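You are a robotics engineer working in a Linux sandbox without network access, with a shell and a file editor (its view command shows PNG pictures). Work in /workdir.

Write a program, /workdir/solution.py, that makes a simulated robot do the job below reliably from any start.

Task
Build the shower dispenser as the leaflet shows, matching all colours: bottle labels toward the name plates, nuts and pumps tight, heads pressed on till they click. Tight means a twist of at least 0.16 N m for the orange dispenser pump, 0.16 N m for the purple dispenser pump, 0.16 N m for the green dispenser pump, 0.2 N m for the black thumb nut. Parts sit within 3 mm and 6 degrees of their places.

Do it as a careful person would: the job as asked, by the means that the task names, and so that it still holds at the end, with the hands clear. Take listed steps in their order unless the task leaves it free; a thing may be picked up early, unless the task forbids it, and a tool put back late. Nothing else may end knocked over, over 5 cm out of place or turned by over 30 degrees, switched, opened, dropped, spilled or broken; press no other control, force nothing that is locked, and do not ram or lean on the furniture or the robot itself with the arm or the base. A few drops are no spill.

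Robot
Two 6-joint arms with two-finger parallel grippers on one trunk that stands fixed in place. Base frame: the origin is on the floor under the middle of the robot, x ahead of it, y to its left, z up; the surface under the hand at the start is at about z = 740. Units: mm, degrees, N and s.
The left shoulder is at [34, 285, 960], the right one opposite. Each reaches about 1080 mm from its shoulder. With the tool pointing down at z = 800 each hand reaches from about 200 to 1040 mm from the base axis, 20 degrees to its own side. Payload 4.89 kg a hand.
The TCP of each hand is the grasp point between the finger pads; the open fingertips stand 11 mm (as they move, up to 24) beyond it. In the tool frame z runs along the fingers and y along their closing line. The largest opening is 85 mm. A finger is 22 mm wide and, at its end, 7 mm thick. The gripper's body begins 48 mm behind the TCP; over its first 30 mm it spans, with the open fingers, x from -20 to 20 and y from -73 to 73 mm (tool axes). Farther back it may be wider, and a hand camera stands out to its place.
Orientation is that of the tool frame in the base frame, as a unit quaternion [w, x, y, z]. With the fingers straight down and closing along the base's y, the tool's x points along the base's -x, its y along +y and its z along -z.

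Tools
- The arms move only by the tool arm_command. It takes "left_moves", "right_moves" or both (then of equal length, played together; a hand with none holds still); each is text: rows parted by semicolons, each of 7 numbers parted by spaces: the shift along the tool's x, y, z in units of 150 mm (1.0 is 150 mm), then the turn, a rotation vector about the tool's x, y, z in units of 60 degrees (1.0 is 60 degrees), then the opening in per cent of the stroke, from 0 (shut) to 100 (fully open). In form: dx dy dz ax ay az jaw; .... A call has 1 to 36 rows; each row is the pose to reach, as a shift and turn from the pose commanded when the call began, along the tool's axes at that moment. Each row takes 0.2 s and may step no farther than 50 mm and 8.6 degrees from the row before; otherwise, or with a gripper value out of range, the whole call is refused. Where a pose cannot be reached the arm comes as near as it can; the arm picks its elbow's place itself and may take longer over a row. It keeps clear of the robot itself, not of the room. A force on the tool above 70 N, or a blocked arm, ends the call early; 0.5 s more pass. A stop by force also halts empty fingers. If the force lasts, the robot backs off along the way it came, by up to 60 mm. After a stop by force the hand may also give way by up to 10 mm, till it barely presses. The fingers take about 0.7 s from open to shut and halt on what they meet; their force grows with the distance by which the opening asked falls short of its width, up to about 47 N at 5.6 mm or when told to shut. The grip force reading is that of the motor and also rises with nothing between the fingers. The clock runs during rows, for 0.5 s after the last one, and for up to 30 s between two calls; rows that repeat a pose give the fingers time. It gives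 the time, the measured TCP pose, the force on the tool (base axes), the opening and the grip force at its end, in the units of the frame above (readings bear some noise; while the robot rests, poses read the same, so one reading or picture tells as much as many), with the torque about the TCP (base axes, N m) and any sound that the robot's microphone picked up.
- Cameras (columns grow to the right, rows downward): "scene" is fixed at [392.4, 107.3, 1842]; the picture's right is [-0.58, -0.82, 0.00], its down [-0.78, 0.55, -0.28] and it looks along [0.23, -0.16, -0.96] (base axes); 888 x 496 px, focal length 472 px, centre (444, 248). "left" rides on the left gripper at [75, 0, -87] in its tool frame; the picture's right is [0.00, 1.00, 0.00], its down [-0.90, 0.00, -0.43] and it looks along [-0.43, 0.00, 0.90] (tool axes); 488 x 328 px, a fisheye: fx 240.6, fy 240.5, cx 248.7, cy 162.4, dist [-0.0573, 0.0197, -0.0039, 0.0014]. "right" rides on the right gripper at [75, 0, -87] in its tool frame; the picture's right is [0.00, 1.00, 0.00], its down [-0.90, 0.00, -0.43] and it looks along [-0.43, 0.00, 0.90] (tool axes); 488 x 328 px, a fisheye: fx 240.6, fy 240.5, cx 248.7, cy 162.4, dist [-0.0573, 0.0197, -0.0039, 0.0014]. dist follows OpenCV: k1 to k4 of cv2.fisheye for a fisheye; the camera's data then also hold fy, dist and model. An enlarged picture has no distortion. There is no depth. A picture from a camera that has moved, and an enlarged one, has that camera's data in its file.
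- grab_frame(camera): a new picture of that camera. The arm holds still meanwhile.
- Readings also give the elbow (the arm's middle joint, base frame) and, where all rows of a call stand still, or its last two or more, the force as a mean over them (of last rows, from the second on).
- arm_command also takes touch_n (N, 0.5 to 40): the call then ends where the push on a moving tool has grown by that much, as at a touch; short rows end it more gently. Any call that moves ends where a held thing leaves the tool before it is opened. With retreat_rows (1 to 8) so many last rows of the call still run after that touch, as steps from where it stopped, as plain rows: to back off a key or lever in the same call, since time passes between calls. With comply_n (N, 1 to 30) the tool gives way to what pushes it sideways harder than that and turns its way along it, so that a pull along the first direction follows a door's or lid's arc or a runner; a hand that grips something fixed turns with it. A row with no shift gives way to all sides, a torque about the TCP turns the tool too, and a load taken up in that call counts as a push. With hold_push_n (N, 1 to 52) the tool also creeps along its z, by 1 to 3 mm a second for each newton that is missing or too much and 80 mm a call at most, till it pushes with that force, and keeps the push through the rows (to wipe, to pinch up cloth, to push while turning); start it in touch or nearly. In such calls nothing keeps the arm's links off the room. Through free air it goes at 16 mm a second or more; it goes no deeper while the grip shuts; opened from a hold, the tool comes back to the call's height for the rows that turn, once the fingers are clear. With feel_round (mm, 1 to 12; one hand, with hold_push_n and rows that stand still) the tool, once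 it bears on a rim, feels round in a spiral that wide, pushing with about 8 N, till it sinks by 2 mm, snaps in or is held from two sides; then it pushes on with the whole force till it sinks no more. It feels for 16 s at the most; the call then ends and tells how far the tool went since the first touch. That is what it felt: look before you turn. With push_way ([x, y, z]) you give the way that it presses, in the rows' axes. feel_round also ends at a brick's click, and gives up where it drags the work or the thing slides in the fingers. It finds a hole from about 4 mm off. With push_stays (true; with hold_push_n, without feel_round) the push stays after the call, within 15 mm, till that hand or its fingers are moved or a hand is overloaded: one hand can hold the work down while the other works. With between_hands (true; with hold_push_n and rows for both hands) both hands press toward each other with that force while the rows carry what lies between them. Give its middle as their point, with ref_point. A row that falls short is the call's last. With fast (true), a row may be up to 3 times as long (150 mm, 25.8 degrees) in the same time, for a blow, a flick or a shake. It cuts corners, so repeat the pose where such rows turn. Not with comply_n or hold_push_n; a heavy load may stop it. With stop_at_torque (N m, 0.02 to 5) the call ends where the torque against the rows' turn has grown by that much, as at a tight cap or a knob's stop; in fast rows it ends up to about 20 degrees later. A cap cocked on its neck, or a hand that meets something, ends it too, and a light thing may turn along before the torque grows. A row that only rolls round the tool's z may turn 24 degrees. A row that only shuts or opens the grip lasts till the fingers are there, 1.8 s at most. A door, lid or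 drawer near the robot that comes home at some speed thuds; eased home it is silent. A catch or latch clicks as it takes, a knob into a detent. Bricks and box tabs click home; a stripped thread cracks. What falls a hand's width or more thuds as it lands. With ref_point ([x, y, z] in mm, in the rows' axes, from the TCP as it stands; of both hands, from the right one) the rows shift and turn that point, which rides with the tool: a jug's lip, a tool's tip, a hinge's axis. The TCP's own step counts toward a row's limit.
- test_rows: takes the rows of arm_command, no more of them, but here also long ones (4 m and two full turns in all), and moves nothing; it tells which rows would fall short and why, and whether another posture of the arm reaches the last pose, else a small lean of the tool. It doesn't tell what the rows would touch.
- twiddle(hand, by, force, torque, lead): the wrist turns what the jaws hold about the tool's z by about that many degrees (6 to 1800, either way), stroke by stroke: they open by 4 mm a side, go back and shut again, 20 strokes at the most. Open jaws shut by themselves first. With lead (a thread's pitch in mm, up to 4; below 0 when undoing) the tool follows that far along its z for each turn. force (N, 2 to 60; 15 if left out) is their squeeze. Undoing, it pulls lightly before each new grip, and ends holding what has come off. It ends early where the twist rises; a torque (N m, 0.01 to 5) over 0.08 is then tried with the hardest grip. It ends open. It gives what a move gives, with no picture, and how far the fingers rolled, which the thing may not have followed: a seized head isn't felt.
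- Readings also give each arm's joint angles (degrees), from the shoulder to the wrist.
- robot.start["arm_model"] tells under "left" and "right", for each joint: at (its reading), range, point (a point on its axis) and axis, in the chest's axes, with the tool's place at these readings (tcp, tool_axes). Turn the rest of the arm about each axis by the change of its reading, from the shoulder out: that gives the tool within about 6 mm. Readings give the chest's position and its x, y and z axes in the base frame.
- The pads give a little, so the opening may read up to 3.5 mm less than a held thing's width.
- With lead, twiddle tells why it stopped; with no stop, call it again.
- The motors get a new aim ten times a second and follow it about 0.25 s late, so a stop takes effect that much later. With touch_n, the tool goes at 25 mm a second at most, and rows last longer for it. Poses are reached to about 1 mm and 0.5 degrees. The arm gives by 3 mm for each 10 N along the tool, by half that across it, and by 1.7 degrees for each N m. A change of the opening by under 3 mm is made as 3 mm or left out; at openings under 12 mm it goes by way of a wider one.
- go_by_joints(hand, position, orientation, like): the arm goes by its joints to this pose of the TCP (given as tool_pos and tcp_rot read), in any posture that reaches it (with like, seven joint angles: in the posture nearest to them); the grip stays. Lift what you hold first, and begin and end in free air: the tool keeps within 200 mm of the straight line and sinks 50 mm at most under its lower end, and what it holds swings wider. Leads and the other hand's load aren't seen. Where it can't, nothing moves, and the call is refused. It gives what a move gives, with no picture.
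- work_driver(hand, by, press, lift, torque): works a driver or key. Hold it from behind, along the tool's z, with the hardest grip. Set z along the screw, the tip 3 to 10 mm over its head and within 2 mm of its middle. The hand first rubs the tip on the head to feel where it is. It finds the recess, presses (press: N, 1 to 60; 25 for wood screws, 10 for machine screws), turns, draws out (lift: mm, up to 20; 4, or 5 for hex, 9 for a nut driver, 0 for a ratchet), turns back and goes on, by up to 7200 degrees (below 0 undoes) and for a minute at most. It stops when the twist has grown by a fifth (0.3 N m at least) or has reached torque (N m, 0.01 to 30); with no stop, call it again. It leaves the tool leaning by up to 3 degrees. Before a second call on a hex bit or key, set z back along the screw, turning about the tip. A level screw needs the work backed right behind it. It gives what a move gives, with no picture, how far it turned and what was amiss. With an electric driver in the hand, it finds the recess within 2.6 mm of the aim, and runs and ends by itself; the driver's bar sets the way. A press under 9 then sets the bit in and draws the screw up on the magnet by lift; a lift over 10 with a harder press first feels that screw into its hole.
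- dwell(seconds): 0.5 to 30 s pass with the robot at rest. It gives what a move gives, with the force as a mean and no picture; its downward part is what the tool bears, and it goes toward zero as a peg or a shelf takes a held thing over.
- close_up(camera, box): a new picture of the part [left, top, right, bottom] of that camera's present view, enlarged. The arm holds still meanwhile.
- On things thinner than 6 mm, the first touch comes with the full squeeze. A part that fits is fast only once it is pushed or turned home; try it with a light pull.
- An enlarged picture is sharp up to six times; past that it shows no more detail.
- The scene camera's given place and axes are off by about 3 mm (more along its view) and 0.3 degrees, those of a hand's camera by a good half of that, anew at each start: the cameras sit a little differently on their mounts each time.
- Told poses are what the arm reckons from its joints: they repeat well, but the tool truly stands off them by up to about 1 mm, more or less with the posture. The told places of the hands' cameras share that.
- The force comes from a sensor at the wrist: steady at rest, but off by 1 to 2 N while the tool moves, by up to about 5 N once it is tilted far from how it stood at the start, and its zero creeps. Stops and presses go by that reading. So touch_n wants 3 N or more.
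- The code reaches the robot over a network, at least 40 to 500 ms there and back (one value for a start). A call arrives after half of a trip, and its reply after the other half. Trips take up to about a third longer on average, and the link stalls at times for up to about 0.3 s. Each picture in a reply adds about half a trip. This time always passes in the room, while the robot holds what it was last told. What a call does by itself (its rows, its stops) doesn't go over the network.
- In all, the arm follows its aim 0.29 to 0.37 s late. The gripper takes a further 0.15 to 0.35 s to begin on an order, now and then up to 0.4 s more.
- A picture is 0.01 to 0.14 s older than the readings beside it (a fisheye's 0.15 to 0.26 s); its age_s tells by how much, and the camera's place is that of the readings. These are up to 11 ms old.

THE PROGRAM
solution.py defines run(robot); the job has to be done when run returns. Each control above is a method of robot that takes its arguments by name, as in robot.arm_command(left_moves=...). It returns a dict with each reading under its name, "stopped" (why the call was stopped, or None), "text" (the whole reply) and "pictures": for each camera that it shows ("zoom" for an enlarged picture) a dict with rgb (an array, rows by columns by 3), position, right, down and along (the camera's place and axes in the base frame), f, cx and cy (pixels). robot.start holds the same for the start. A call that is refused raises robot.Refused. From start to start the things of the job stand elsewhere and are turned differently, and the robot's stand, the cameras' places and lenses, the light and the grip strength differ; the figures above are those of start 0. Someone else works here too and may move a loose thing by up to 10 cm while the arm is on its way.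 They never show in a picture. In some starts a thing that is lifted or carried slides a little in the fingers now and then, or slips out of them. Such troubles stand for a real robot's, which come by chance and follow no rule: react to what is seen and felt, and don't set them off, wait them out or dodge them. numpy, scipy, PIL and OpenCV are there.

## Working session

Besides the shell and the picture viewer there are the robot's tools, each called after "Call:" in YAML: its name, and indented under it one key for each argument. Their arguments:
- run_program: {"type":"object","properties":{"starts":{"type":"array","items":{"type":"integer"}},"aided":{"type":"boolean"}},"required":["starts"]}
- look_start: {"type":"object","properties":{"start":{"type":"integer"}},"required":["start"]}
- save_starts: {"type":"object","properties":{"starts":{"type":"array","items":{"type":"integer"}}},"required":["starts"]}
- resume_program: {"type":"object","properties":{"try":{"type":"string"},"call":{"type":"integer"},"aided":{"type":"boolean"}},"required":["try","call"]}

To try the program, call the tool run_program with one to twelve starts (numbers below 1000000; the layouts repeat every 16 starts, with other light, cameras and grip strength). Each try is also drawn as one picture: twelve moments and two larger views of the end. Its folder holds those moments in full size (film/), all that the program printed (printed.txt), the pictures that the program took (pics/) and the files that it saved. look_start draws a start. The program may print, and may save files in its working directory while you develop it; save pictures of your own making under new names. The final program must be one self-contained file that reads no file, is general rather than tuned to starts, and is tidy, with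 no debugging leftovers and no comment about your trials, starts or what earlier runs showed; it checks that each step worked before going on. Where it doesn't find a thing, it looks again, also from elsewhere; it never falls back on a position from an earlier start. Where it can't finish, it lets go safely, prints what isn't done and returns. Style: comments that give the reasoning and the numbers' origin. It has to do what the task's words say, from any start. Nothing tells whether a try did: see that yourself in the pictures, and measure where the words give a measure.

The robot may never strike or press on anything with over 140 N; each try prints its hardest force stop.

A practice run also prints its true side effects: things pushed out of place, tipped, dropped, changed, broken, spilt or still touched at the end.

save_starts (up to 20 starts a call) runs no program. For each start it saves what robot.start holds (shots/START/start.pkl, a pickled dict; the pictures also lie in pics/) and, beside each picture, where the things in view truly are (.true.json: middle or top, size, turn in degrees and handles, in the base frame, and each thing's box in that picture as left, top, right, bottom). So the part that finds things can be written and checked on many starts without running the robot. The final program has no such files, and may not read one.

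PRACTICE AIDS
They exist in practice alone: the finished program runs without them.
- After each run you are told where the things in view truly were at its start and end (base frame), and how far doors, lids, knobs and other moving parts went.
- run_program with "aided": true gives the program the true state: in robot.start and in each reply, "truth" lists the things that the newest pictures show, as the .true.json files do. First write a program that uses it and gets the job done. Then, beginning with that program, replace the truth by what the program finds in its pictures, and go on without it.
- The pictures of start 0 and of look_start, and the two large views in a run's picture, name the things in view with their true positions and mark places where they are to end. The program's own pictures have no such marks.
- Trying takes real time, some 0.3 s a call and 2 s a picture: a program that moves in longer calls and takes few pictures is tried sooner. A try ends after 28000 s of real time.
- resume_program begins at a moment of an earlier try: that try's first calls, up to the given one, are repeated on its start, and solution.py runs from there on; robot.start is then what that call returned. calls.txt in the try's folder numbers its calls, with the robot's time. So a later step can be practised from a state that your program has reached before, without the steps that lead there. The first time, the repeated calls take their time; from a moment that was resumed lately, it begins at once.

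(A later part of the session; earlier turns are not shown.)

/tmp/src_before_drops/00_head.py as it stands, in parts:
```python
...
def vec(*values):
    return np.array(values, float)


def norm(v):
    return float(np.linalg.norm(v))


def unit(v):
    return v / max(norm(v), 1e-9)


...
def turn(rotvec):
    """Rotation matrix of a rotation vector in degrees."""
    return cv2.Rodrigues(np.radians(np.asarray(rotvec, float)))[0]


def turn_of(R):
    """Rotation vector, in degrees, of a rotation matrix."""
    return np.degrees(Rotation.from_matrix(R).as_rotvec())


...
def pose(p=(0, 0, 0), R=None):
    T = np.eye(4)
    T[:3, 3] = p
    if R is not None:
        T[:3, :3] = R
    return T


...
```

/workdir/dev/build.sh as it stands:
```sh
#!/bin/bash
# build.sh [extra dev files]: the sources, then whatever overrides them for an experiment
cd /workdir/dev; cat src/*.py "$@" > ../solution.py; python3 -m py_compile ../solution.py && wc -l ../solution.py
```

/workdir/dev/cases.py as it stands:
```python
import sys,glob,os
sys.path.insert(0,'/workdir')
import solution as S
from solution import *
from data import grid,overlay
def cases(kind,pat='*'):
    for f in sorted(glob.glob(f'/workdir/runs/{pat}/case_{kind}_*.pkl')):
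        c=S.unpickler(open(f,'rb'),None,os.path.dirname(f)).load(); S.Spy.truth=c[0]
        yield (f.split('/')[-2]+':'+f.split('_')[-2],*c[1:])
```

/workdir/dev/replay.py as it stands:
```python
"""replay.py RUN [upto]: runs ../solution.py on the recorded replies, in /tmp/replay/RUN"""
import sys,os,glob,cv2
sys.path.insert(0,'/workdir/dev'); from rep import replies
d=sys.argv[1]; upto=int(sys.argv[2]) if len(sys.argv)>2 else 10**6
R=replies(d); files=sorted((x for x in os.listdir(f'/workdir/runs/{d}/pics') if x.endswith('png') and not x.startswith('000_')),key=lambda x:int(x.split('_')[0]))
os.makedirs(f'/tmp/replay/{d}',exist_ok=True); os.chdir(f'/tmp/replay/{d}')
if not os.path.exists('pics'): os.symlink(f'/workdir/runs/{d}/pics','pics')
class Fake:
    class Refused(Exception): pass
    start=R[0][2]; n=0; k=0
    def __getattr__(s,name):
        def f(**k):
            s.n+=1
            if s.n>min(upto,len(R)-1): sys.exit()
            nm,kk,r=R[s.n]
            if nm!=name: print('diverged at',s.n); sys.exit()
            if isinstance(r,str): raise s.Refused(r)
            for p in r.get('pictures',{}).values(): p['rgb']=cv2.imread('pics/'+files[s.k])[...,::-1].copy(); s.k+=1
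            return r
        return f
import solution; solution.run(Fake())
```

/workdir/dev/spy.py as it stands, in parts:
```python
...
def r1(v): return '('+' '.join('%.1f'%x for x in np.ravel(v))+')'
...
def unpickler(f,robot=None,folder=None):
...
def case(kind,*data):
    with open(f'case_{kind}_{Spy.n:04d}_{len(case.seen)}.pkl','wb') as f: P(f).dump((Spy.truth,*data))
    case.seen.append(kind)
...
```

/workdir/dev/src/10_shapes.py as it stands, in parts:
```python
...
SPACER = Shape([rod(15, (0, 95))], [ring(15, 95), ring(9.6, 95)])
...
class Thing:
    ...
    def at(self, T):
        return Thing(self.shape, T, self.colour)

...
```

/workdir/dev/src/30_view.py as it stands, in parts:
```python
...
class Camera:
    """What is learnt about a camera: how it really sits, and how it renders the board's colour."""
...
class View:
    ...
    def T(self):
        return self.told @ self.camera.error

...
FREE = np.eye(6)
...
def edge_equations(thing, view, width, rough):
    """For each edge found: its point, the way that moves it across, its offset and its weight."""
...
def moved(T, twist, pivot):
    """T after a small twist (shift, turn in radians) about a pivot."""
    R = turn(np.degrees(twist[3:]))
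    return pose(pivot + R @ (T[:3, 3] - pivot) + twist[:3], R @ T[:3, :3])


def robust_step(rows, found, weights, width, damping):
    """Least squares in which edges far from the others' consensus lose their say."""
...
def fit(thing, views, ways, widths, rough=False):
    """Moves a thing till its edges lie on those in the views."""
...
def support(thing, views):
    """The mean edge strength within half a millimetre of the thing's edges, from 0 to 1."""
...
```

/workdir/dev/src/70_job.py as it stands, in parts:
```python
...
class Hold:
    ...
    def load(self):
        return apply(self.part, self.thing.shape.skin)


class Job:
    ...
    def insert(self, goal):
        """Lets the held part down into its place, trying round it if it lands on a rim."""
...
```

View /tmp/a.png

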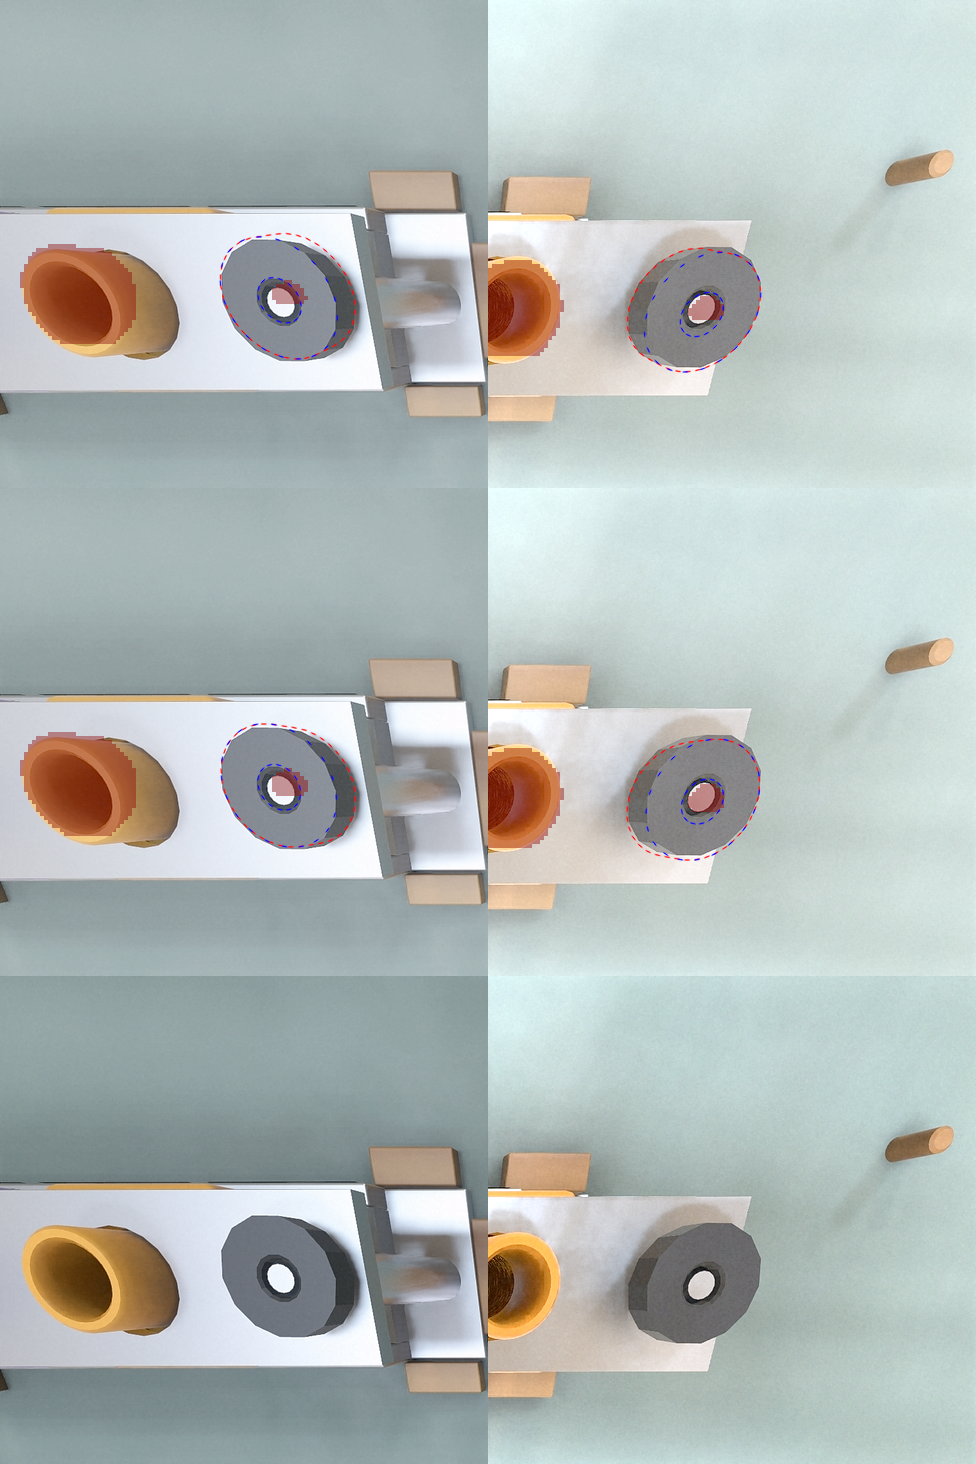

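```bash
cd /workdir; grep -h "calibrate" runs/02[0-4]_start*/dev.txt | sed 's/-bracket.*| err/err/; s/ttilt 0//' | cut -c1-140 | awk '!s[$0]++' | head -70; cat > /tmp/h.py <<'E'
_cal=calibrate
def calibrate(things,views,camera,widths):
    case('cal',things,views,widths); return _cal(things,views,camera,widths)
E
cd dev; ./build.sh spy.py hooks.py /tmp/h.py; for s in 99 101 102 104 105 106 107 108 109 110 111 112; do python3 replay.py 024_start$s 33 & [ $(jobs -r | wc -l) -ge 2 ] && wait -n; done; wait; ls /tmp/replay/024_start104 | grep cal
```

```text
  20     54 calibrate left level 748.51 err (-0.2 -0.3 0.0) dyaw -0.1  cam (-2.4 -1.5 -2.9) (-0.3 0.3 1.2)/10 sup 0.78 ('orange', 'purple', 
  32     93 calibrate right level 749.48 err (0.4 -0.6 1.0) dyaw -0.1  cam (-0.6 1.9 2.1) (1.2 0.0 0.6)/10 sup 0.82 ('orange', 'purple', 'gr
  20     45 calibrate left level 748.30 err (0.2 0.1 -0.2) dyaw -0.2  cam (-1.8 1.4 0.4) (-1.2 -1.2 0.6)/10 sup 0.82 ('orange', 'purple', 'g
  32     77 calibrate right level 749.25 err (0.3 -0.0 0.7) dyaw -0.1  cam (-0.6 0.5 0.2) (-0.7 -0.5 0.4)/10 sup 0.80 ('orange', 'purple', '
  20     48 calibrate left level 748.59 err (1.0 0.5 0.1) dyaw 0.1  cam (-0.9 1.3 5.1) (2.3 0.7 -4.8)/10 sup 0.78 ('orange', 'purple', 'gree
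  32     81 calibrate right level 748.85 err (0.2 0.5 0.3) dyaw 0.1  cam (1.1 -0.5 1.9) (-0.3 0.7 -2.1)/10 sup 0.78 ('orange', 'purple', 'gr
  20     49 calibrate left level 748.75 err (-0.5 0.9 0.3) dyaw 0.1  cam (0.3 0.2 0.0) (1.8 0.6 -2.2)/10 sup 0.83 ('orange', 'purple', 'gree
  32     84 calibrate right level 748.67 err (-0.0 0.5 0.2) dyaw -0.0  cam (0.0 -0.1 2.1) (-1.0 0.6 0.0)/10 sup 0.80 ('orange', 'purple', 'g
  20     50 calibrate left level 749.54 err (0.1 -0.8 1.0) dyaw -0.0  cam (0.5 0.2 0.5) (0.1 0.8 -0.1)/10 sup 0.80 ('orange', 'purple', 'gre
  32     84 calibrate right level 748.81 err (0.4 0.5 0.3) dyaw 0.1  cam (1.6 1.8 4.4) (1.0 1.2 -3.0)/10 sup 0.81 ('orange', 'purple', 'gree
  20     46 calibrate left level 748.26 err (-0.6 -0.4 -0.2) dyaw -0.3  cam (-1.1 -0.1 1.9) (0.4 -2.0 3.9)/10 sup 0.83 ('orange', 'purple', 
  32     78 calibrate right level 749.13 err (0.9 0.2 0.6) dyaw -0.2  cam (1.3 -0.1 -0.6) (1.2 -1.2 4.4)/10 sup 0.80 ('orange', 'purple', 'g
  20     52 calibrate left level 748.48 err (-0.4 -0.1 -0.0) dyaw -0.1  cam (-0.0 0.5 0.7) (1.5 -0.8 0.7)/10 sup 0.80 ('orange', 'purple', '
  32     89 calibrate right level 749.22 err (-0.0 -0.2 0.7) dyaw -0.2  cam (-0.9 1.6 3.9) (0.7 -0.5 0.4)/10 sup 0.81 ('orange', 'purple', '
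  20     49 calibrate left level 749.16 err (-0.6 -0.1 0.7) dyaw 0.0  cam (-0.4 0.0 -3.7) (-1.7 0.1 -1.5)/10 sup 0.82 ('orange', 'purple', '
  32     84 calibrate right level 748.71 err (-0.8 0.1 0.2) dyaw 0.0  cam (-0.2 0.7 5.2) (-1.9 2.0 1.1)/10 sup 0.76 ('orange', 'purple', 'gr
  20     51 calibrate left level 749.46 err (1.0 0.2 1.0) dyaw 0.3  cam (-1.9 0.5 -3.7) (-1.7 4.0 -5.7)/10 sup 0.81 ('orange', 'purple', 'gr
  32     88 calibrate right level 748.93 err (-0.3 0.0 0.4) dyaw -0.1  cam (0.4 0.5 -0.9) (0.3 0.6 0.0)/10 sup 0.81 ('orange', 'purple', 'gr
  20     50 calibrate left level 748.66 err (0.9 0.6 0.2) dyaw 0.1  cam (-1.4 -1.7 -0.9) (0.9 2.6 -1.1)/10 sup 0.81 ('orange', 'purple', 'gr
  32     85 calibrate right level 748.57 err (-0.1 0.1 0.1) dyaw 0.1  cam (-0.7 1.1 1.8) (0.0 1.0 -3.0)/10 sup 0.79 ('orange', 'purple', 'gr
  20     55 calibrate left level 748.82 err (-0.5 -0.7 0.3) dyaw -0.1  cam (-0.6 0.5 1.1) (0.8 1.7 1.2)/10 sup 0.82 ('orange', 'purple', 'gr
  32     93 calibrate right level 749.26 err (-0.7 -1.1 0.8) dyaw -0.3  cam (-1.0 2.1 -1.0) (0.7 -1.1 3.5)/10 sup 0.77 ('orange', 'purple', 
  20     49 calibrate left level 748.85 err (0.1 -0.7 0.4) dyaw -0.2  cam (-0.4 1.1 2.6) (-0.6 0.6 0.2)/10 sup 0.81 ('orange', 'purple', 'gr
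  32     84 calibrate right level 749.34 err (-0.2 -0.1 0.8) dyaw 0.0  cam (-0.5 0.7 1.6) (0.2 0.1 0.7)/10 sup 0.78 ('orange', 'purple', 'gr
  20     50 calibrate left level 748.51 err (0.2 -0.3 0.0) dyaw -0.0  cam (-1.5 1.0 -0.1) (0.9 0.2 -0.6)/10 sup 0.81 ('orange', 'purple', 'g
  32     84 calibrate right level 749.17 err (-0.1 0.0 0.7) dyaw 0.0  cam (0.8 0.7 -0.4) (-1.4 0.2 2.0)/10 sup 0.78 ('orange', 'purple', 'gr
  20     46 calibrate left level 748.41 err (-0.1 -0.3 -0.1) dyaw -0.2  cam (-1.6 1.6 0.1) (-0.7 -0.9 1.3)/10 sup 0.79 ('orange', 'purple', 
  32     79 calibrate right level 748.95 err (-0.4 -0.0 0.4) dyaw -0.1  cam (0.1 0.2 0.8) (1.3 -0.7 1.1)/10 sup 0.80 ('orange', 'purple', 'g
  20     49 calibrate left level 748.99 err (-0.1 -0.3 0.5) dyaw -0.2  cam (0.8 0.8 -1.5) (-0.0 -1.8 3.1)/10 sup 0.81 ('orange', 'purple', '
  32     83 calibrate right level 749.33 err (0.1 -0.3 0.8) dyaw -0.2  cam (-1.5 0.6 -1.6) (-0.5 -0.8 2.8)/10 sup 0.80 ('orange', 'purple', 
  20     48 calibrate left level 748.98 err (0.0 0.3 0.5) dyaw -0.0  cam (-0.7 0.7 1.3) (-1.5 0.3 0.7)/10 sup 0.82 ('orange', 'purple', 'gre
  32     82 calibrate right level 748.35 err (-0.3 0.2 -0.1) dyaw 0.1  cam (-0.3 -0.0 0.3) (-0.6 1.1 -1.1)/10 sup 0.81 ('orange', 'purple', 
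  20     48 calibrate left level 749.67 err (-0.8 0.6 1.2) dyaw 0.2  cam (-1.2 -1.7 0.8) (-1.4 -1.3 -1.0)/10 sup 0.79 ('orange', 'purple', '
  32     82 calibrate right level 750.23 err (-0.1 -0.7 1.7) dyaw -0.3  cam (-1.1 0.7 -2.5) (-3.0 -2.5 4.0)/10 sup 0.77 ('orange', 'purple',
  20     48 calibrate left level 748.57 err (0.4 -1.2 0.1) dyaw -0.4  cam (-1.7 -2.2 1.1) (0.3 -0.5 4.9)/10 sup 0.80 ('orange', 'purple', 'g
  32     82 calibrate right level 749.03 err (0.5 -0.2 0.5) dyaw 0.0  cam (-1.1 1.6 1.0) (0.9 1.3 -1.4)/10 sup 0.81 ('orange', 'purple', 'gr
2481 ../solution.py
case_cal_0020_2.pkl
case_cal_0020_3.pkl
case_cal_0032_4.pkl
case_cal_0032_5.pkl
```

```bash
cd /workdir/dev; cat > /tmp/t.py <<'E'
import sys,glob
sys.path.insert(0,'/workdir/dev')
from cases import *
def ld(f): return S.unpickler(open(f,'rb'),None,os.path.dirname(f)).load()
for s in (104,99,101,102,105,106,107,108,109,110,111,112):
  for f in sorted(glob.glob(f'/tmp/replay/024_start{s}/case_cal_*'))[1::2]:
    truth,things,views,w=ld(f); cam=views[0].camera
    for v in views: v.camera=cam
    out=f'{s} '
    e0=cam.error.copy()
    for ws in ((1.5,1.2,1,1,1),(1,)*5,(0.8,)*6):
        things=S._cal(things,views,cam,ws)
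        out+=f' | {r1(cam.error[:3,3])} {r1(turn_of(cam.error[:3,:3])*10)} {support(things[0],views):.2f} {support(things[1],views):.2f}'
    # per view residual
    res=[r1((fit(things[1],[v],FREE[:,:2],(1.5,1,1)).T-things[1].T)[:2,3]) for v in views]
    print(out,*res)
E
python3 /tmp/t.py
```

```text
104  | (-1.9 0.5 -3.7) (-1.7 4.0 -5.7) 0.87 0.81 | (-1.9 0.5 -3.7) (-1.7 4.0 -5.7) 0.87 0.81 | (-1.9 0.5 -3.7) (-1.8 4.0 -5.7) 0.87 0.81 (0.9 0.1) (0.1 -0.1) (0.1 0.2) (-0.3 0.1) (0.8 -0.1)
104  | (0.4 0.5 -0.9) (0.3 0.6 0.0) 0.85 0.81 | (0.4 0.5 -0.9) (0.3 0.6 0.0) 0.85 0.81 | (0.4 0.5 -0.9) (0.2 0.6 0.0) 0.85 0.81 (-0.0 0.1) (0.0 0.0) (-0.1 -0.1) (0.1 0.0) (-0.0 0.0)
99  | (-1.7 -2.2 1.1) (0.3 -0.5 4.9) 0.85 0.80 | (-1.7 -2.2 1.1) (0.3 -0.5 4.9) 0.85 0.80 | (-1.6 -2.1 1.2) (0.4 -0.6 5.2) 0.85 0.80 (0.0 -0.2) (-0.1 0.1) (-0.2 0.4) (0.2 -0.1) (0.1 -0.1)
99  | (-1.1 1.6 1.0) (0.9 1.3 -1.4) 0.86 0.81 | (-1.1 1.6 1.0) (0.9 1.3 -1.4) 0.86 0.81 | (-1.1 1.6 1.0) (0.9 1.3 -1.3) 0.86 0.81 (0.1 -0.0) (-0.1 0.0) (-0.1 0.1) (-0.0 -0.2) (0.3 0.0)
101  | (-0.0 0.5 0.7) (1.5 -0.8 0.7) 0.85 0.80 | (-0.0 0.5 0.7) (1.5 -0.8 0.7) 0.85 0.80 | (0.0 0.5 0.8) (1.5 -0.9 0.7) 0.85 0.80 (-0.1 0.1) (0.1 -0.2) (0.1 0.2) (-0.2 0.1) (0.3 0.0)
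101  | (-0.9 1.6 3.9) (0.7 -0.5 0.4) 0.87 0.81 | (-0.9 1.6 3.9) (0.7 -0.5 0.4) 0.87 0.81 | (-0.9 1.6 3.9) (0.7 -0.5 0.4) 0.87 0.81 (0.0 -0.0) (-0.0 0.1) (-0.1 0.2) (0.1 -0.2) (0.1 -0.2)
102  | (-0.4 0.0 -3.7) (-1.7 0.1 -1.5) 0.85 0.82 | (-0.4 0.0 -3.7) (-1.7 0.1 -1.5) 0.85 0.82 | (-0.4 0.0 -3.6) (-1.7 0.1 -1.4) 0.85 0.82 (0.1 -0.0) (0.1 0.0) (0.0 0.1) (-0.1 -0.0) (0.0 -0.0)
102  | (-0.2 0.7 5.2) (-1.9 2.0 1.1) 0.81 0.76 | (-0.2 0.7 5.2) (-1.9 2.0 1.1) 0.81 0.76 | (-0.1 0.7 5.2) (-1.9 2.0 1.1) 0.81 0.76 (0.0 -0.0) (0.0 0.1) (0.1 -0.1) (-0.2 -0.0) (0.1 -0.0)
105  | (-1.4 -1.7 -0.9) (0.9 2.6 -1.1) 0.85 0.81 | (-1.4 -1.7 -0.9) (0.9 2.6 -1.1) 0.85 0.81 | (-1.4 -1.7 -0.8) (0.9 2.6 -1.1) 0.85 0.81 (0.4 -0.2) (0.1 0.0) (-0.0 0.2) (-0.1 -0.2) (0.1 0.0)
105  | (-0.7 1.1 1.8) (0.0 1.0 -3.0) 0.84 0.79 | (-0.7 1.1 1.8) (0.0 0.9 -3.0) 0.84 0.79 | (-0.7 1.1 1.8) (-0.0 1.0 -3.0) 0.84 0.79 (0.2 -0.0) (-0.0 0.0) (-0.1 -0.0) (0.0 0.0) (0.1 -0.0)
106  | (-0.6 0.5 1.1) (0.8 1.7 1.2) 0.86 0.82 | (-0.6 0.5 1.1) (0.8 1.7 1.2) 0.86 0.82 | (-0.6 0.5 1.1) (0.7 1.7 1.1) 0.86 0.82 (0.2 0.1) (0.0 -0.0) (-0.0 -0.2) (-0.1 -0.1) (0.1 0.2)
106  | (-1.0 2.1 -1.0) (0.7 -1.1 3.5) 0.81 0.77 | (-1.0 2.1 -1.0) (0.7 -1.1 3.5) 0.81 0.77 | (-1.0 2.2 -1.0) (0.8 -1.0 3.4) 0.81 0.77 (0.2 -0.0) (0.1 0.1) (0.2 -0.1) (-0.5 0.0) (0.1 -0.1)
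107  | (-0.4 1.1 2.6) (-0.6 0.6 0.2) 0.86 0.81 | (-0.4 1.1 2.6) (-0.6 0.5 0.2) 0.86 0.81 | (-0.3 1.1 2.6) (-0.6 0.5 0.2) 0.86 0.81 (0.3 -0.0) (-0.0 -0.0) (-0.1 0.1) (-0.0 0.0) (0.2 -0.0)
107  | (-0.5 0.7 1.6) (0.2 0.1 0.7) 0.85 0.78 | (-0.5 0.7 1.6) (0.2 0.1 0.7) 0.85 0.78 | (-0.5 0.7 1.6) (0.2 0.1 0.6) 0.85 0.78 (0.3 0.0) (-0.2 -0.1) (-0.1 0.1) (-0.0 -0.0) (0.2 -0.0)
108  | (-1.5 1.0 -0.1) (0.9 0.2 -0.6) 0.85 0.81 | (-1.5 1.0 -0.1) (0.9 0.2 -0.6) 0.85 0.81 | (-1.5 1.0 -0.1) (0.9 0.2 -0.7) 0.85 0.81 (0.6 -0.1) (-0.0 -0.0) (-0.0 -0.1) (-0.1 -0.1) (0.2 0.3)
108  | (0.8 0.7 -0.4) (-1.4 0.2 2.0) 0.85 0.78 | (0.8 0.7 -0.4) (-1.4 0.2 2.0) 0.85 0.78 | (0.8 0.7 -0.4) (-1.5 0.2 2.0) 0.85 0.78 (0.6 -0.3) (-0.0 0.0) (0.0 0.0) (-0.1 0.1) (0.1 -0.2)
109  | (-1.6 1.6 0.1) (-0.7 -0.9 1.3) 0.83 0.79 | (-1.6 1.6 0.1) (-0.7 -0.9 1.3) 0.83 0.79 | (-1.6 1.6 0.1) (-0.7 -0.9 1.3) 0.83 0.79 (0.2 -0.1) (-0.1 0.2) (-0.1 -0.0) (0.0 -0.1) (0.2 0.0)
109  | (0.1 0.2 0.8) (1.3 -0.7 1.1) 0.85 0.80 | (0.1 0.2 0.8) (1.3 -0.7 1.1) 0.85 0.80 | (0.1 0.2 0.8) (1.3 -0.7 1.1) 0.85 0.80 (0.4 -0.1) (0.0 0.1) (0.0 0.1) (-0.1 0.0) (0.1 -0.2)
110  | (0.8 0.8 -1.5) (-0.0 -1.8 3.1) 0.86 0.81 | (0.8 0.8 -1.5) (-0.0 -1.8 3.1) 0.86 0.81 | (0.8 0.8 -1.4) (-0.0 -1.8 3.1) 0.86 0.81 (0.3 0.1) (-0.1 0.0) (0.0 0.0) (-0.1 -0.1) (0.3 -0.0)
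110  | (-1.5 0.6 -1.6) (-0.5 -0.8 2.8) 0.86 0.80 | (-1.5 0.6 -1.6) (-0.5 -0.8 2.8) 0.86 0.80 | (-1.5 0.6 -1.6) (-0.5 -0.9 2.8) 0.86 0.80 (0.3 -0.1) (0.0 0.2) (0.0 -0.2) (-0.1 -0.1) (0.2 0.1)
111  | (-0.7 0.7 1.3) (-1.5 0.3 0.7) 0.86 0.82 | (-0.7 0.7 1.3) (-1.5 0.3 0.7) 0.86 0.82 | (-0.7 0.7 1.3) (-1.5 0.3 0.7) 0.86 0.82 (0.1 -0.0) (-0.1 0.1) (0.0 0.0) (-0.0 0.0) (0.2 -0.0)
111  | (-0.3 -0.0 0.3) (-0.6 1.1 -1.1) 0.85 0.81 | (-0.3 -0.0 0.3) (-0.6 1.1 -1.1) 0.85 0.81 | (-0.3 -0.0 0.3) (-0.6 1.0 -1.1) 0.85 0.81 (0.2 0.0) (-0.0 -0.0) (-0.0 0.2) (-0.0 0.0) (0.1 -0.1)
112  | (-1.2 -1.7 0.8) (-1.4 -1.3 -1.0) 0.83 0.79 | (-1.2 -1.7 0.8) (-1.4 -1.3 -1.0) 0.83 0.79 | (-1.2 -1.7 0.8) (-1.5 -1.3 -1.1) 0.83 0.79 (0.5 -0.0) (-0.0 -0.1) (-0.0 -0.2) (-0.2 -0.1) (0.2 0.3)
112  | (-1.1 0.7 -2.5) (-3.0 -2.5 4.0) 0.83 0.77 | (-1.1 0.7 -2.5) (-3.0 -2.5 3.9) 0.83 0.77 | (-1.1 0.6 -2.5) (-3.0 -2.5 4.1) 0.83 0.77 (1.0 -0.2) (-0.0 0.1) (0.2 -0.4) (-0.3 0.1) (0.2 0.0)
```

```bash
cd /workdir/dev; cat > /tmp/t.py <<'E'
import sys,glob
sys.path.insert(0,'/workdir/dev')
from cases import *
def ld(f): return S.unpickler(open(f,'rb'),None,os.path.dirname(f)).load()
def groups(s):
    G={}
    for f in sorted(glob.glob(f'/workdir/runs/024_start{s}/case_*')):
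        k=f.split('case_')[1].split('_')[0]
        if k=='insp': truth,part,v,t=ld(f)
        elif k=='rec': truth,sh,c,v,n,l,t,h=ld(f)
        else: continue
        if t is None or t.shape in (SPACER,) or support(t,v)<0.55: continue
        G.setdefault(tuple(v[0].camera.error[:3,3].round(3)),[]).append((t,v))
    return G
def ba(items,cam,free=True):
    for t,vs_ in items:
        for v in vs_: v.camera=cam
    things=[t for t,_ in items]
    for width in (1.5,1.2,1,1,1):
        rows,found,weights=[],[],[]
        for k,(t,(_,views)) in enumerate(zip(things,items)):
            for view in views:
                p,a,o,w=edge_equations(t,view,width,False)
                row=np.zeros((len(p),6+6*len(things))); R=view.T[:3,:3]
                if free: row[:,:6]=-np.c_[a@R,np.cross(p-view.eye,a)@R]
                row[:,6+6*k:12+6*k]=np.c_[a,np.cross(p-t.middle,a)]
                rows.append(row);found.append(o);weights.append(w)
        step=robust_step(np.vstack(rows),np.concatenate(found),np.concatenate(weights),width,vec(30,30,30,3e4,3e4,3e4,*[.05,.05,.05,10,10,10]*len(things)))
        cam.error=cam.error@pose(step[:3],turn(np.degrees(step[3:6])))
        things=[t.at(moved(t.T,step[6+6*k:12+6*k],t.middle)) for k,t in enumerate(things)]
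    res=[]
    for t,(_,views) in zip(things,items):
        d=[]
        for v in views[:2]:
            ways=np.zeros((6,2)); d0=unit(t.middle-v.eye); a=unit(np.cross(d0,X)); ways[:3,0]=a; ways[:3,1]=np.cross(d0,a)
            d.append((fit(t,[v],ways,(1.5,1,1)).T-t.T)[:3,3])
        res.append(norm(d[0]-d[1]))
    return np.mean([support(t,v) for t,(_,v) in zip(things,items)]),np.sqrt(np.mean(np.square(res))),max(res)
for s in sys.argv[1:]:
    for key,items in groups(s).items():
        if len(items)<4: continue
        cam=Camera(); cam.error=items[0][1][0].camera.error.copy(); cam.tint=items[0][1][0].camera.tint
        a=f'{r1(cam.error[:3,3])} {r1(turn_of(cam.error[:3,:3])*10)}'; r0=ba(items,cam,False); r=ba(items,cam)
        print(s,len(items),a,'%.3f %.2f %.2f'%r0,'->',r1(cam.error[:3,3]),r1(turn_of(cam.error[:3,:3])*10),'%.3f %.2f %.2f'%r,flush=True)
E
(python3 /tmp/t.py 104 99 112 110 101 102 > /tmp/o1 &  python3 /tmp/t.py 105 106 108 109 111 > /tmp/o2; wait); cat /tmp/o1 /tmp/o2
```

```text
104 11 (-1.9 0.5 -3.7) (-1.7 4.0 -5.7) 0.676 1.12 1.60 -> (-1.8 0.6 -3.7) (0.4 3.4 -2.5) 0.727 0.19 0.40
104 10 (0.4 0.5 -0.9) (0.3 0.6 0.0) 0.696 0.40 0.71 -> (0.3 0.4 -0.9) (-1.5 0.1 -1.0) 0.699 0.19 0.37
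99 16 (-1.7 -2.2 1.1) (0.3 -0.5 4.9) 0.650 0.73 1.33 -> (-1.7 -2.2 1.0) (0.7 -0.4 1.4) 0.682 0.18 0.37
99 14 (-1.1 1.6 1.0) (0.9 1.3 -1.4) 0.706 0.30 0.62 -> (-1.3 1.7 1.0) (1.6 1.3 -0.8) 0.707 0.17 0.36
112 16 (-1.2 -1.7 0.8) (-1.4 -1.3 -1.0) 0.677 0.81 1.44 -> (-0.9 -1.9 0.7) (-1.8 -2.3 0.8) 0.687 0.17 0.45
112 12 (-1.1 0.7 -2.5) (-3.0 -2.5 4.0) 0.641 0.70 1.23 -> (-1.4 0.8 -2.5) (-2.0 -1.8 1.7) 0.654 0.19 0.45
110 16 (0.8 0.8 -1.5) (-0.0 -1.8 3.1) 0.695 0.52 0.75 -> (0.8 0.8 -1.5) (0.3 -1.5 1.6) 0.697 0.10 0.22
110 13 (-1.5 0.6 -1.6) (-0.5 -0.8 2.8) 0.690 0.44 0.72 -> (-1.5 0.6 -1.6) (-0.5 -0.9 1.4) 0.692 0.14 0.22
101 17 (-0.0 0.5 0.7) (1.5 -0.8 0.7) 0.687 0.26 0.54 -> (-0.1 0.4 0.7) (1.2 -1.1 0.1) 0.687 0.18 0.43
101 14 (-0.9 1.6 3.9) (0.7 -0.5 0.4) 0.712 0.49 0.83 -> (-1.3 1.4 3.6) (-0.5 0.2 -0.8) 0.715 0.18 0.36
102 13 (-0.4 0.0 -3.7) (-1.7 0.1 -1.5) 0.704 0.32 0.88 -> (-0.3 0.1 -3.6) (-0.7 -0.3 -1.1) 0.704 0.27 0.68
102 15 (-0.2 0.7 5.2) (-1.9 2.0 1.1) 0.669 0.26 0.47 -> (0.0 0.5 5.1) (-1.8 1.4 1.2) 0.670 0.19 0.38
105 16 (-1.4 -1.7 -0.9) (0.9 2.6 -1.1) 0.693 0.31 0.62 -> (-1.1 -1.8 -0.9) (1.1 2.1 -0.5) 0.692 0.17 0.38
105 13 (-0.7 1.1 1.8) (0.0 1.0 -3.0) 0.660 0.51 0.79 -> (-0.8 1.1 1.8) (0.8 0.7 -1.7) 0.660 0.15 0.24
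106 15 (-0.6 0.5 1.1) (0.8 1.7 1.2) 0.707 0.32 0.64 -> (-0.6 0.5 1.1) (0.6 1.0 0.4) 0.707 0.16 0.32
106 14 (-1.0 2.1 -1.0) (0.7 -1.1 3.5) 0.665 0.58 1.05 -> (-1.2 1.9 -1.1) (0.6 -0.6 1.6) 0.671 0.24 0.55
108 15 (-1.5 1.0 -0.1) (0.9 0.2 -0.6) 0.704 0.18 0.41 -> (-1.5 1.0 -0.1) (1.3 0.0 -0.6) 0.704 0.17 0.38
108 14 (0.8 0.7 -0.4) (-1.4 0.2 2.0) 0.707 0.22 0.65 -> (0.7 0.6 -0.5) (-1.5 -0.3 1.4) 0.708 0.12 0.23
109 13 (-1.6 1.6 0.1) (-0.7 -0.9 1.3) 0.682 0.34 0.65 -> (-1.8 1.6 0.0) (-0.6 -0.6 0.1) 0.682 0.18 0.43
109 18 (0.1 0.2 0.8) (1.3 -0.7 1.1) 0.687 0.26 0.50 -> (0.0 0.1 0.8) (1.1 -0.9 0.2) 0.688 0.14 0.37
111 16 (-0.7 0.7 1.3) (-1.5 0.3 0.7) 0.714 0.20 0.44 -> (-0.7 0.7 1.2) (-1.5 0.4 0.5) 0.714 0.17 0.36
111 13 (-0.3 -0.0 0.3) (-0.6 1.1 -1.1) 0.674 0.48 0.75 -> (-0.5 -0.0 0.3) (-0.7 1.1 0.3) 0.677 0.16 0.27
```

```bash
cd /workdir; ls shots | wc -l; python3 - <<'E'
import pickle,glob,numpy as np,json
rows=[]
for f in sorted(glob.glob('shots/*/start.pkl'),key=lambda f:int(f.split('/')[1])):
    s=pickle.load(open(f,'rb')); p=s['pictures']['scene']
    rows.append((int(f.split('/')[1]),*np.round(p['position']),*np.round(p['along'],2),round(p['f']),*np.round(s['chest position'])))
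for r in rows[:40]: print(*r)
P=np.array(rows); print(P.min(0),P.max(0))
E
cat dev/dry.py
```

```text
56
0 392.0 107.0 1842.0 0.23 -0.16 -0.96 472 -0.0 -0.0 960.0
1 275.0 -214.0 1825.0 0.32 0.18 -0.93 681 0.0 -0.0 960.0
2 192.0 64.0 1811.0 0.31 -0.17 -0.93 597 0.0 0.0 960.0
3 368.0 236.0 1895.0 0.23 -0.08 -0.97 580 0.0 0.0 960.0
4 479.0 -78.0 1829.0 0.2 0.02 -0.98 681 0.0 0.0 960.0
5 456.0 135.0 1794.0 0.24 -0.06 -0.97 522 0.0 -0.0 960.0
6 310.0 459.0 2150.0 0.17 -0.35 -0.92 616 0.0 -0.0 960.0
7 435.0 -90.0 1801.0 0.16 0.11 -0.98 528 0.0 0.0 960.0
8 227.0 29.0 1728.0 0.37 0.12 -0.92 681 -0.0 -0.0 960.0
9 280.0 119.0 1826.0 0.29 -0.1 -0.95 546 0.0 0.0 960.0
10 477.0 -138.0 1845.0 0.17 0.09 -0.98 530 0.0 -0.0 960.0
11 227.0 -266.0 2146.0 0.23 0.16 -0.96 681 0.0 -0.0 960.0
12 327.0 -401.0 2136.0 0.22 0.22 -0.95 656 0.0 0.0 960.0
13 225.0 -386.0 2128.0 0.34 0.23 -0.91 681 -0.0 -0.0 960.0
14 307.0 68.0 1834.0 0.26 -0.09 -0.96 591 -0.0 0.0 960.0
15 358.0 324.0 1814.0 0.29 -0.26 -0.92 510 0.0 0.0 960.0
48 373.0 44.0 1851.0 0.22 -0.09 -0.97 518 0.0 -0.0 960.0
50 359.0 -16.0 1859.0 0.2 -0.04 -0.98 656 -0.0 -0.0 960.0
51 254.0 175.0 1876.0 0.31 -0.09 -0.95 599 -0.0 -0.0 960.0
52 28.0 565.0 1094.0 0.74 -0.64 -0.23 681 0.0 0.0 960.0
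53 450.0 -157.0 1796.0 0.23 0.14 -0.96 521 0.0 0.0 960.0
54 233.0 27.0 1851.0 0.33 -0.03 -0.94 678 0.0 -0.0 960.0
55 -7.0 -2.0 1505.0 0.67 -0.02 -0.74 351 0.0 0.0 960.0
56 333.0 219.0 1755.0 0.23 -0.15 -0.96 464 0.0 -0.0 960.0
57 -11.0 -6.0 1500.0 0.62 -0.05 -0.78 302 -0.0 -0.0 960.0
58 510.0 58.0 1848.0 0.19 -0.06 -0.98 572 0.0 0.0 960.0
60 344.0 -253.0 1904.0 0.24 0.14 -0.96 519 -0.0 0.0 960.0
61 517.0 -228.0 1872.0 0.16 0.17 -0.97 572 0.0 0.0 960.0
62 186.0 -155.0 1806.0 0.39 0.14 -0.91 681 0.0 -0.0 960.0
63 463.0 96.0 1869.0 0.2 0.02 -0.98 427 -0.0 -0.0 960.0
64 405.0 9.0 1862.0 0.17 -0.06 -0.98 527 -0.0 -0.0 960.0
65 350.0 12.0 1850.0 0.24 -0.05 -0.97 629 0.0 -0.0 960.0
66 127.0 3.0 1790.0 0.45 -0.05 -0.89 681 -0.0 -0.0 960.0
67 238.0 -5.0 2232.0 0.22 0.05 -0.97 681 0.0 0.0 960.0
68 325.0 32.0 1776.0 0.36 -0.09 -0.93 652 0.0 0.0 960.0
69 377.0 -129.0 2121.0 0.2 0.08 -0.98 681 -0.0 0.0 960.0
70 395.0 306.0 1843.0 0.14 -0.32 -0.94 443 -0.0 0.0 960.0
71 447.0 -260.0 1769.0 0.17 0.29 -0.94 510 0.0 -0.0 960.0
72 157.0 129.0 2077.0 0.33 -0.04 -0.94 681 -0.0 -0.0 960.0
73 170.0 -0.0 1801.0 0.33 0.0 -0.94 555 0.0 0.0 960.0
[ 0.000e+00 -1.100e+01 -4.010e+02  1.094e+03  1.000e-01 -6.400e-01
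 -9.900e-01  3.020e+02 -0.000e+00 -0.000e+00  9.600e+02] [ 8.900e+01  5.170e+02  5.650e+02  2.232e+03  7.400e-01  3.000e-01
 -2.300e-01  6.810e+02 -0.000e+00 -0.000e+00  9.600e+02]
"""Kinematic dry run of the planner on the true layouts."""
import sys,json,pickle,time,traceback,numpy as np
sys.path.insert(0,'/workdir')
import solution as S
from solution import *
from data import shape_of
TR=json.load(open('/workdir/dev/truth0.json'))
class R:
    class Refused(Exception): pass
def things(s,seed=0):
    rng=np.random.default_rng(seed); out=[]
    for t in TR[str(s)]:
        n=t['name']; sh=shape_of(n,S); c=vec(*t['centre'])
        if 'board' in n: B=upright((*c[:2],749)); continue
        if sh is BRACKET or sh is None: continue
        col=n.split()[0] if n.split()[0] in COLOURS+('black',) else None
        yaw=t['yaw']-90
        if sh is BAR: yaw=0
        Rm=turn(yaw*Z)
        if t['tilt']>2:
            if sh is BOTTLE: Rm=turn((90 if c[1]>300 else rng.uniform(0,360))*Z)@turn(90*Y)@turn(90*rng.integers(4)*Z) if s in(3,6) else turn(rng.uniform(0,360)*Z)@turn(90*Y)@turn(90*rng.integers(4)*Z)
            else: Rm=turn(rng.uniform(0,360)*Z)@turn(t['tilt']*Y)@turn((rng.uniform(0,360) if t['tilt']<80 else 90)*Z)
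        p=sh.points; th=Thing(sh,pose(c-Rm@((p.min(0)+p.max(0))/2),Rm),col)
        if t['tilt']>2:
            g=Obstacles([Thing(BOARD,B0(s)),Thing(TABLE,B0(s))]).gaps(th.points).min()
            th=th.at(shifted(th.T,-g*Z))
        out.append(th)
    for sh,col in KIT:
        if sh is HEAD and not any(t.shape is sh and t.colour==col for t in out): out.append(Thing(sh,upright(B[:3,3]+(178,-270,-9),rng.uniform(0,360)),col)); print('   (added hidden head)')
    return B,out
def B0(s): return upright((*[t for t in TR[str(s)] if 'board' in t['name']][0]['centre'][:2],749))
clock=[0]
def play(self,rows,**o):
    clock[0]+=len(rows)*.2+1
    self.T,self.jaw=rows[-1][0].copy(),rows[-1][1]; self.width=self.jaw if self.jaw>0 else W[0]; self.stopped=None; return True
W=[0]
class V:
    def __init__(s,a): s.eye=(a.T@CAMERA)[:3,3]
    def behind(s,*t): return s
Arm.play=play; Arm.look=lambda self,p:V(self)
def measure(self,arm,thing): self.study(arm,thing.points,thing); return thing
Bench.measure=measure
def pick(self,plan,listed):
    bench,(arm,thing,grip,opening,_)=self.bench,plan
    bench.travel(arm,backed_off(thing.T@grip.G,grip.back),opening); arm.go(thing.T@grip.G); bench.replace(listed,None); W[0]=grip.width; arm.set_jaw(0)
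    self.hold=Hold(arm,thing,grip)
    a=yaw_and_lean(arm.T); b=yaw_and_lean(plan.goal@grip.G)
    if VERB or norm(a[1])>1 or norm(b[1])>1: print('     ',thing.colour,NAME[thing.shape],arm.side,'w',grip.width,'open',opening,'tip',np.round(apply(grip.G,tip_reach(grip.width)*Z),1),'yaw/lean %.0f %.0f -> %.0f %.0f'%(a[0],norm(a[1]),b[0],norm(b[1])),'tilt %.0f->%.0f'%(tilt_of(thing.T),tilt_of(plan.goal)))
NAME={BOTTLE:'bottle',SPACER:'spacer',BAR:'bar',NUT:'nut',PUMP:'pump',HEAD:'head'}
Job.pick=pick; Hold.watch=lambda self:None
def seat(self,arm,step):
    bench=self.bench; mate=bench.fitted.get(step.mate,bench.bracket); whole=step.shape in(BOTTLE,BAR)
    top=apply(bench.bracket.T,(*step.seat[:2,3],max(STUD_TOP,step.seat[2,3])-2))
    bench.study(arm,mate.points if whole else ball(top,8),mate); return bench.bracket.T@step.seat
Job.measure_seat=seat
Job.insert=lambda self,goal:self.hold.arm.go(self.hold.tool_for(goal))
Job.lower=lambda self,goal,reach=0:self.hold.arm.go(self.hold.tool_for(goal))
def tw(s,*a,**k): s.hold.arm.text='rose to the torque'; return 100
Job.twiddle=tw; Job.push=staticmethod(lambda a,f:False)
def verify(self,step): w=self.bench.fitted[step.name]; self.bench.study(self.bench.nearest_arm(w.middle),w.points,w); return 0,0
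Job.inspect=verify
VERB=len(sys.argv)>2
for s in map(int,sys.argv[1].split(',')):
    r=R(); r.start=pickle.load(open(f'/workdir/shots/{s}/start.pkl','rb')); clock[0]=0; t0=time.time()
    job=Job(r); b=job.bench; B,L=things(s)
    def bearings():
        b.board=B; b.bracket=Thing(BRACKET,B@pose(BRACKET_AT)); b.colours=COLOURS
        b.leaflet=find_leaflet([View(r.start['pictures']['scene'],Camera())],B)
        for arm in b.arms: arm.go(at_height(arm.T,max(arm.T[2,3],1040)),b.parking(arm))
        for arm in b.arms:
            for st in CALIBRATION_POSES: b.travel(arm,b.over_board(arm,*st))
    def survey(w=()):
        for arm in b.arms:
            for st in SURVEY_POSES+FURTHER_POSES: b.wide_view(arm,st)
        if not b.loose: b.loose=L
    b.take_bearings=bearings; b.survey=survey; b.take_note=lambda:[b.park(a) for a in b.arms]
    print('start',s,B[:2,3])
    try: job.build()
    except Exception: traceback.print_exc(limit=-3)
    print('   done',len(job.done),'clock %.0f cpu %.0f'%(clock[0],time.time()-t0),flush=True)
```

```bash
cd /workdir; cat runs/024_start99/printed.txt; grep -n "=====\|!" runs/024_start99/dev.txt | head -20; awk '$1>=60 && $1<=260' runs/024_start99/dev.txt | cut -c1-190 | head -70
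```

```text
purple bottle: it is not to be found
The dispenser is built.
clock 1835.1 calls 567
22:  76    188 ===== orange bottle
41: 116    268 ===== purple bottle
54: 152    348 ===== green bottle
64: 180    414 ===== purple bottle
74: 202    473 ===== purple bottle
84: 230    540 ===== right spacer
93: 259    614 ===== left spacer
102: 287    679 ===== lock bar
111: 317    751 ===== left nut
124: 348    980 ===== right nut
137: 379   1208 ===== orange pump
147: 408   1338 ===== purple pump
157: 438   1472 ===== green pump
167: 467   1602 ===== orange head
180: 499   1679 ===== purple head
194: 534   1761 ===== green head
  62    151 recognise ora-head (586.2 -278.9 758.3) yaw 49.1 tilt 0.3 | err (0.2 0.1 0.3) dyaw 0.1 ttilt 0 sup 0.72
  62    151   examine (23.7 -432.6 5.0) 25
  66    159 recognise gre-head (657.5 -370.8 749.8) yaw 134.3 tilt 0.6 | err (0.5 0.2 0.8) dyaw 0.3 ttilt 0 sup 0.71
  66    159   examine (-123.5 334.5 5.0) 25
  71    173 recognise bla-nut (508.9 393.9 755.5) yaw -38.8 tilt 1.5 | err (0.9 -0.1 -0.5) ttilt 0 sup 0.66 cpu 2.5
  71    173   examine (11.4 -244.8 5.0) 25
  76    188 recognise bla-nut (647.6 -186.2 756.1) yaw 60.0 tilt 0.3 | err (0.6 -0.2 0.1) ttilt 0 sup 0.66 cpu 2.2
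  76    188 survey loose 14 missing [] cpu 16.6
  76    188 ===== orange bottle
  81    202 recognise ora-bottle (688.4 259.7 808.1) yaw 77.6 tilt 0.5 | err (0.4 -1.3 -0.9) dyaw 178.6 ttilt 0 sup 0.66
  81    202 measure left ora-bottle (688.6 260.1 808.8) yaw -102.9 tilt 0.0 | err (0.6 -0.9 -0.2) dyaw -1.9 ttilt 0 sup 0.66
  81    202 plan left w 44 open 60 tip (0.0 0.0 63.0) yaw/lean -13 0 -> -90 0
  85    210 measure_seat (680.1 117.4 753.8) yaw -179.9 vs nominal (0.0 0.0 0.0) sup 0.72
  93    228 watch w 44.0  sup 0.64 ora-bottle (688.8 260.2 808.8) yaw -101.6 tilt 0.4 | err (0.8 0.2 -0.2) dyaw -0.6 ttilt 0
  95    233 watch w 44.0  sup 0.63 ora-bottle (680.8 117.2 957.9) yaw -179.6 tilt 0.2 | err (-0.2 -0.8 -0.1) dyaw -0.6 ttilt 0
  97    241    . arm_ l [680.2, 117.7, 866.9] F [0.4, -0.1, 0.0] w 44.0 
  97    241 lower 26.9
  99    242 watch w 44.0  sup 0.65 ora-bottle (680.2 117.7 845.0) yaw -179.7 tilt 0.3 | err (0.2 -0.3 0.0) dyaw -0.7 ttilt 1
 101    246    . arm_ l [680.8, 117.6, 851.6] F [-0.5, 0.0, -0.9] w 44.0 
 101    246 lower 11.6
 103    248 watch w 44.0  sup 0.65 ora-bottle (680.7 117.5 830.0) yaw -179.8 tilt 0.3 | err (0.7 -0.5 0.0) dyaw -0.8 ttilt 0
 105    251    . arm_ l [680.6, 118.1, 851.9] F [0.3, -0.6, 0.1] w 44.0 
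 105    251 lower 11.9
 107    253 watch w 44.0  sup 0.66 ora-bottle (680.2 118.0 830.1) yaw -180.0 tilt 0.2 | err (0.2 -1.0 0.1) dyaw 0.0 ttilt 0
 110    259    . arm_ l [679.3, 118.3, 840.1] F [1.8, -2.8, 2.0] w 44.0 
 110    259 lower 0.1
 116    268 inspect orange bottle: high 0.7 turned -0.1 ora-bottle (680.2 117.7 814.5) yaw 180.0 tilt 0.4 | err (0.2 -1.3 0.5) dyaw -0.0 ttilt 0 sup 0.71 paint [0.87, 0.73]
 116    268 ===== purple bottle
 120    277 recognise no pur-bottle at (728.4 512.9 762.4)
 120    277 measure left None sup 0.63
 130    300   examine (83.6 451.6 45.0) 65
 134    309 recognise pur-bottle (723.0 520.9 761.7) yaw 125.0 tilt 90.5 | err (1.0 0.9 -0.3) dyaw 90.0 ttilt 90 sup 0.63
 134    309 survey loose 13 missing [] cpu 4.2
 134    309   truth purple dispenser bottle 125.0 90 rel (86.8 460.2 13.2)
 138    316 recognise no pur-bottle at (728.5 513.1 761.7)
 138    316 measure left None sup 0.59
 148    338   examine (83.7 451.6 45.0) 65
 152    348 recognise pur-bottle (722.9 520.9 761.9) yaw 124.9 tilt 90.4 | err (0.9 0.9 -0.1) dyaw 89.9 ttilt 90 sup 0.64
 152    348 survey loose 13 missing [] cpu 4.0
 152    348   truth purple dispenser bottle 125.0 90 rel (86.8 460.2 13.2)
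 152    348 ===== green bottle
 156    354 recognise gre-bottle (784.3 380.4 808.2) yaw 40.6 tilt 0.4 | err (0.3 -0.6 -0.8) dyaw 87.6 ttilt 0 sup 0.64
 156    354 measure left gre-bottle (784.8 380.4 808.8) yaw -49.0 tilt 0.0 | err (0.8 -0.6 -0.2) dyaw -2.0 ttilt 0 sup 0.64
 156    354 plan left w 44 open 60 tip (0.0 0.0 63.0) yaw/lean 41 0 -> -90 0
 160    362 measure_seat (680.2 0.9 753.8) yaw 179.7 vs nominal (0.0 0.0 0.0) sup 0.70
 168    379 watch w 44.0  sup 0.66 gre-bottle (784.6 381.1 808.8) yaw -48.4 tilt 0.1 | err (0.6 0.1 -0.2) dyaw -0.4 ttilt 0
 170    385 watch w 44.0  sup 0.70 gre-bottle (679.8 0.5 958.1) yaw 179.8 tilt 0.4 | err (-0.2 -0.5 0.1) dyaw -0.2 ttilt 0
 173    397    . arm_ l [680.1, 0.9, 839.4] F [0.7, -0.4, 1.6] w 44.0 
 173    397 lower -0.0
 180    414 inspect green bottle: high 0.5 turned 0.5 gre-bottle (680.4 1.2 814.3) yaw -179.8 tilt 0.0 | err (0.4 0.2 0.3) dyaw 0.2 ttilt 0 sup 0.71 paint [0.82, 0.86]
 180    414 ===== purple bottle
 185    428 recognise pur-bottle (723.3 520.6 761.7) yaw 124.4 tilt 90.5 | err (1.3 0.6 -0.3) dyaw 89.4 ttilt 90 sup 0.65
 187    434 measure left pur-bottle (723.3 520.6 761.7) yaw -145.6 tilt 90.5 | err (1.3 0.6 -0.3) dyaw 179.4 ttilt 90 sup 0.65
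 187    434 plan none
 187    434 plan left w 44 open 60 tip (0.0 -14.5 74.1) yaw/lean -55 16 -> -90 75
 195    452 watch w 44.4  sup 0.67 pur-bottle (722.8 519.4 761.6) yaw -145.7 tilt 90.6 | err (0.8 -0.6 -0.4) dyaw 165.3 ttilt 90
 197    458 watch w 44.0  sup 0.67 pur-bottle (527.0 268.4 958.0) yaw -179.7 tilt 0.2 | err (-0.0 0.4 -1.0) dyaw -0.7 ttilt 1
 200    470    . arm_ l [524.8, 262.6, 828.8] F [-3.4, -2.6, 1.1] w 44.0 
 200    470 lower -0.3
 202    473 move_aside 0 True cpu 2.1
 202    473 ===== purple bottle
 206    481 recognise pur-bottle (525.6 269.8 808.0) yaw 86.7 tilt 0.3 | err (0.6 -0.2 -1.0) dyaw -93.3 ttilt 0 sup 0.66
 206    481 measure left pur-bottle (525.6 269.9 808.8) yaw 176.3 tilt 0.0 | err (0.6 -0.1 -0.2) dyaw -3.7 ttilt 0 sup 0.66
 206    481 plan left w 44 open 60 tip (0.0 0.0 63.0) yaw/lean -94 0 -> -90 0
 210    490 measure_seat (681.1 59.0 753.8) yaw 179.6 vs nominal (0.0 0.0 0.0) sup 0.80
 218    508 watch w 44.0  sup 0.66 pur-bottle (525.8 269.1 808.8) yaw -179.6 tilt 0.4 | err (-0.2 -0.9 -0.2) dyaw 0.4 ttilt 0
 220    512 watch w 44.0  sup 0.64 pur-bottle (680.4 58.8 958.6) yaw 179.5 tilt 0.3 | err (0.4 -1.2 -0.4) dyaw 0.5 ttilt 0
 223    524    . arm_ l [681.0, 59.6, 839.8] F [0.1, -0.1, 1.3] w 44.0 
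 223    524 lower 0.0
 230    540 inspect purple bottle: high 0.8 turned -0.1 pur-bottle (681.1 59.7 814.6) yaw 179.4 tilt 0.3 | err (0.1 -0.3 0.6) dyaw 0.4 ttilt 0 sup 0.71 paint [0.82, 0.86]
```

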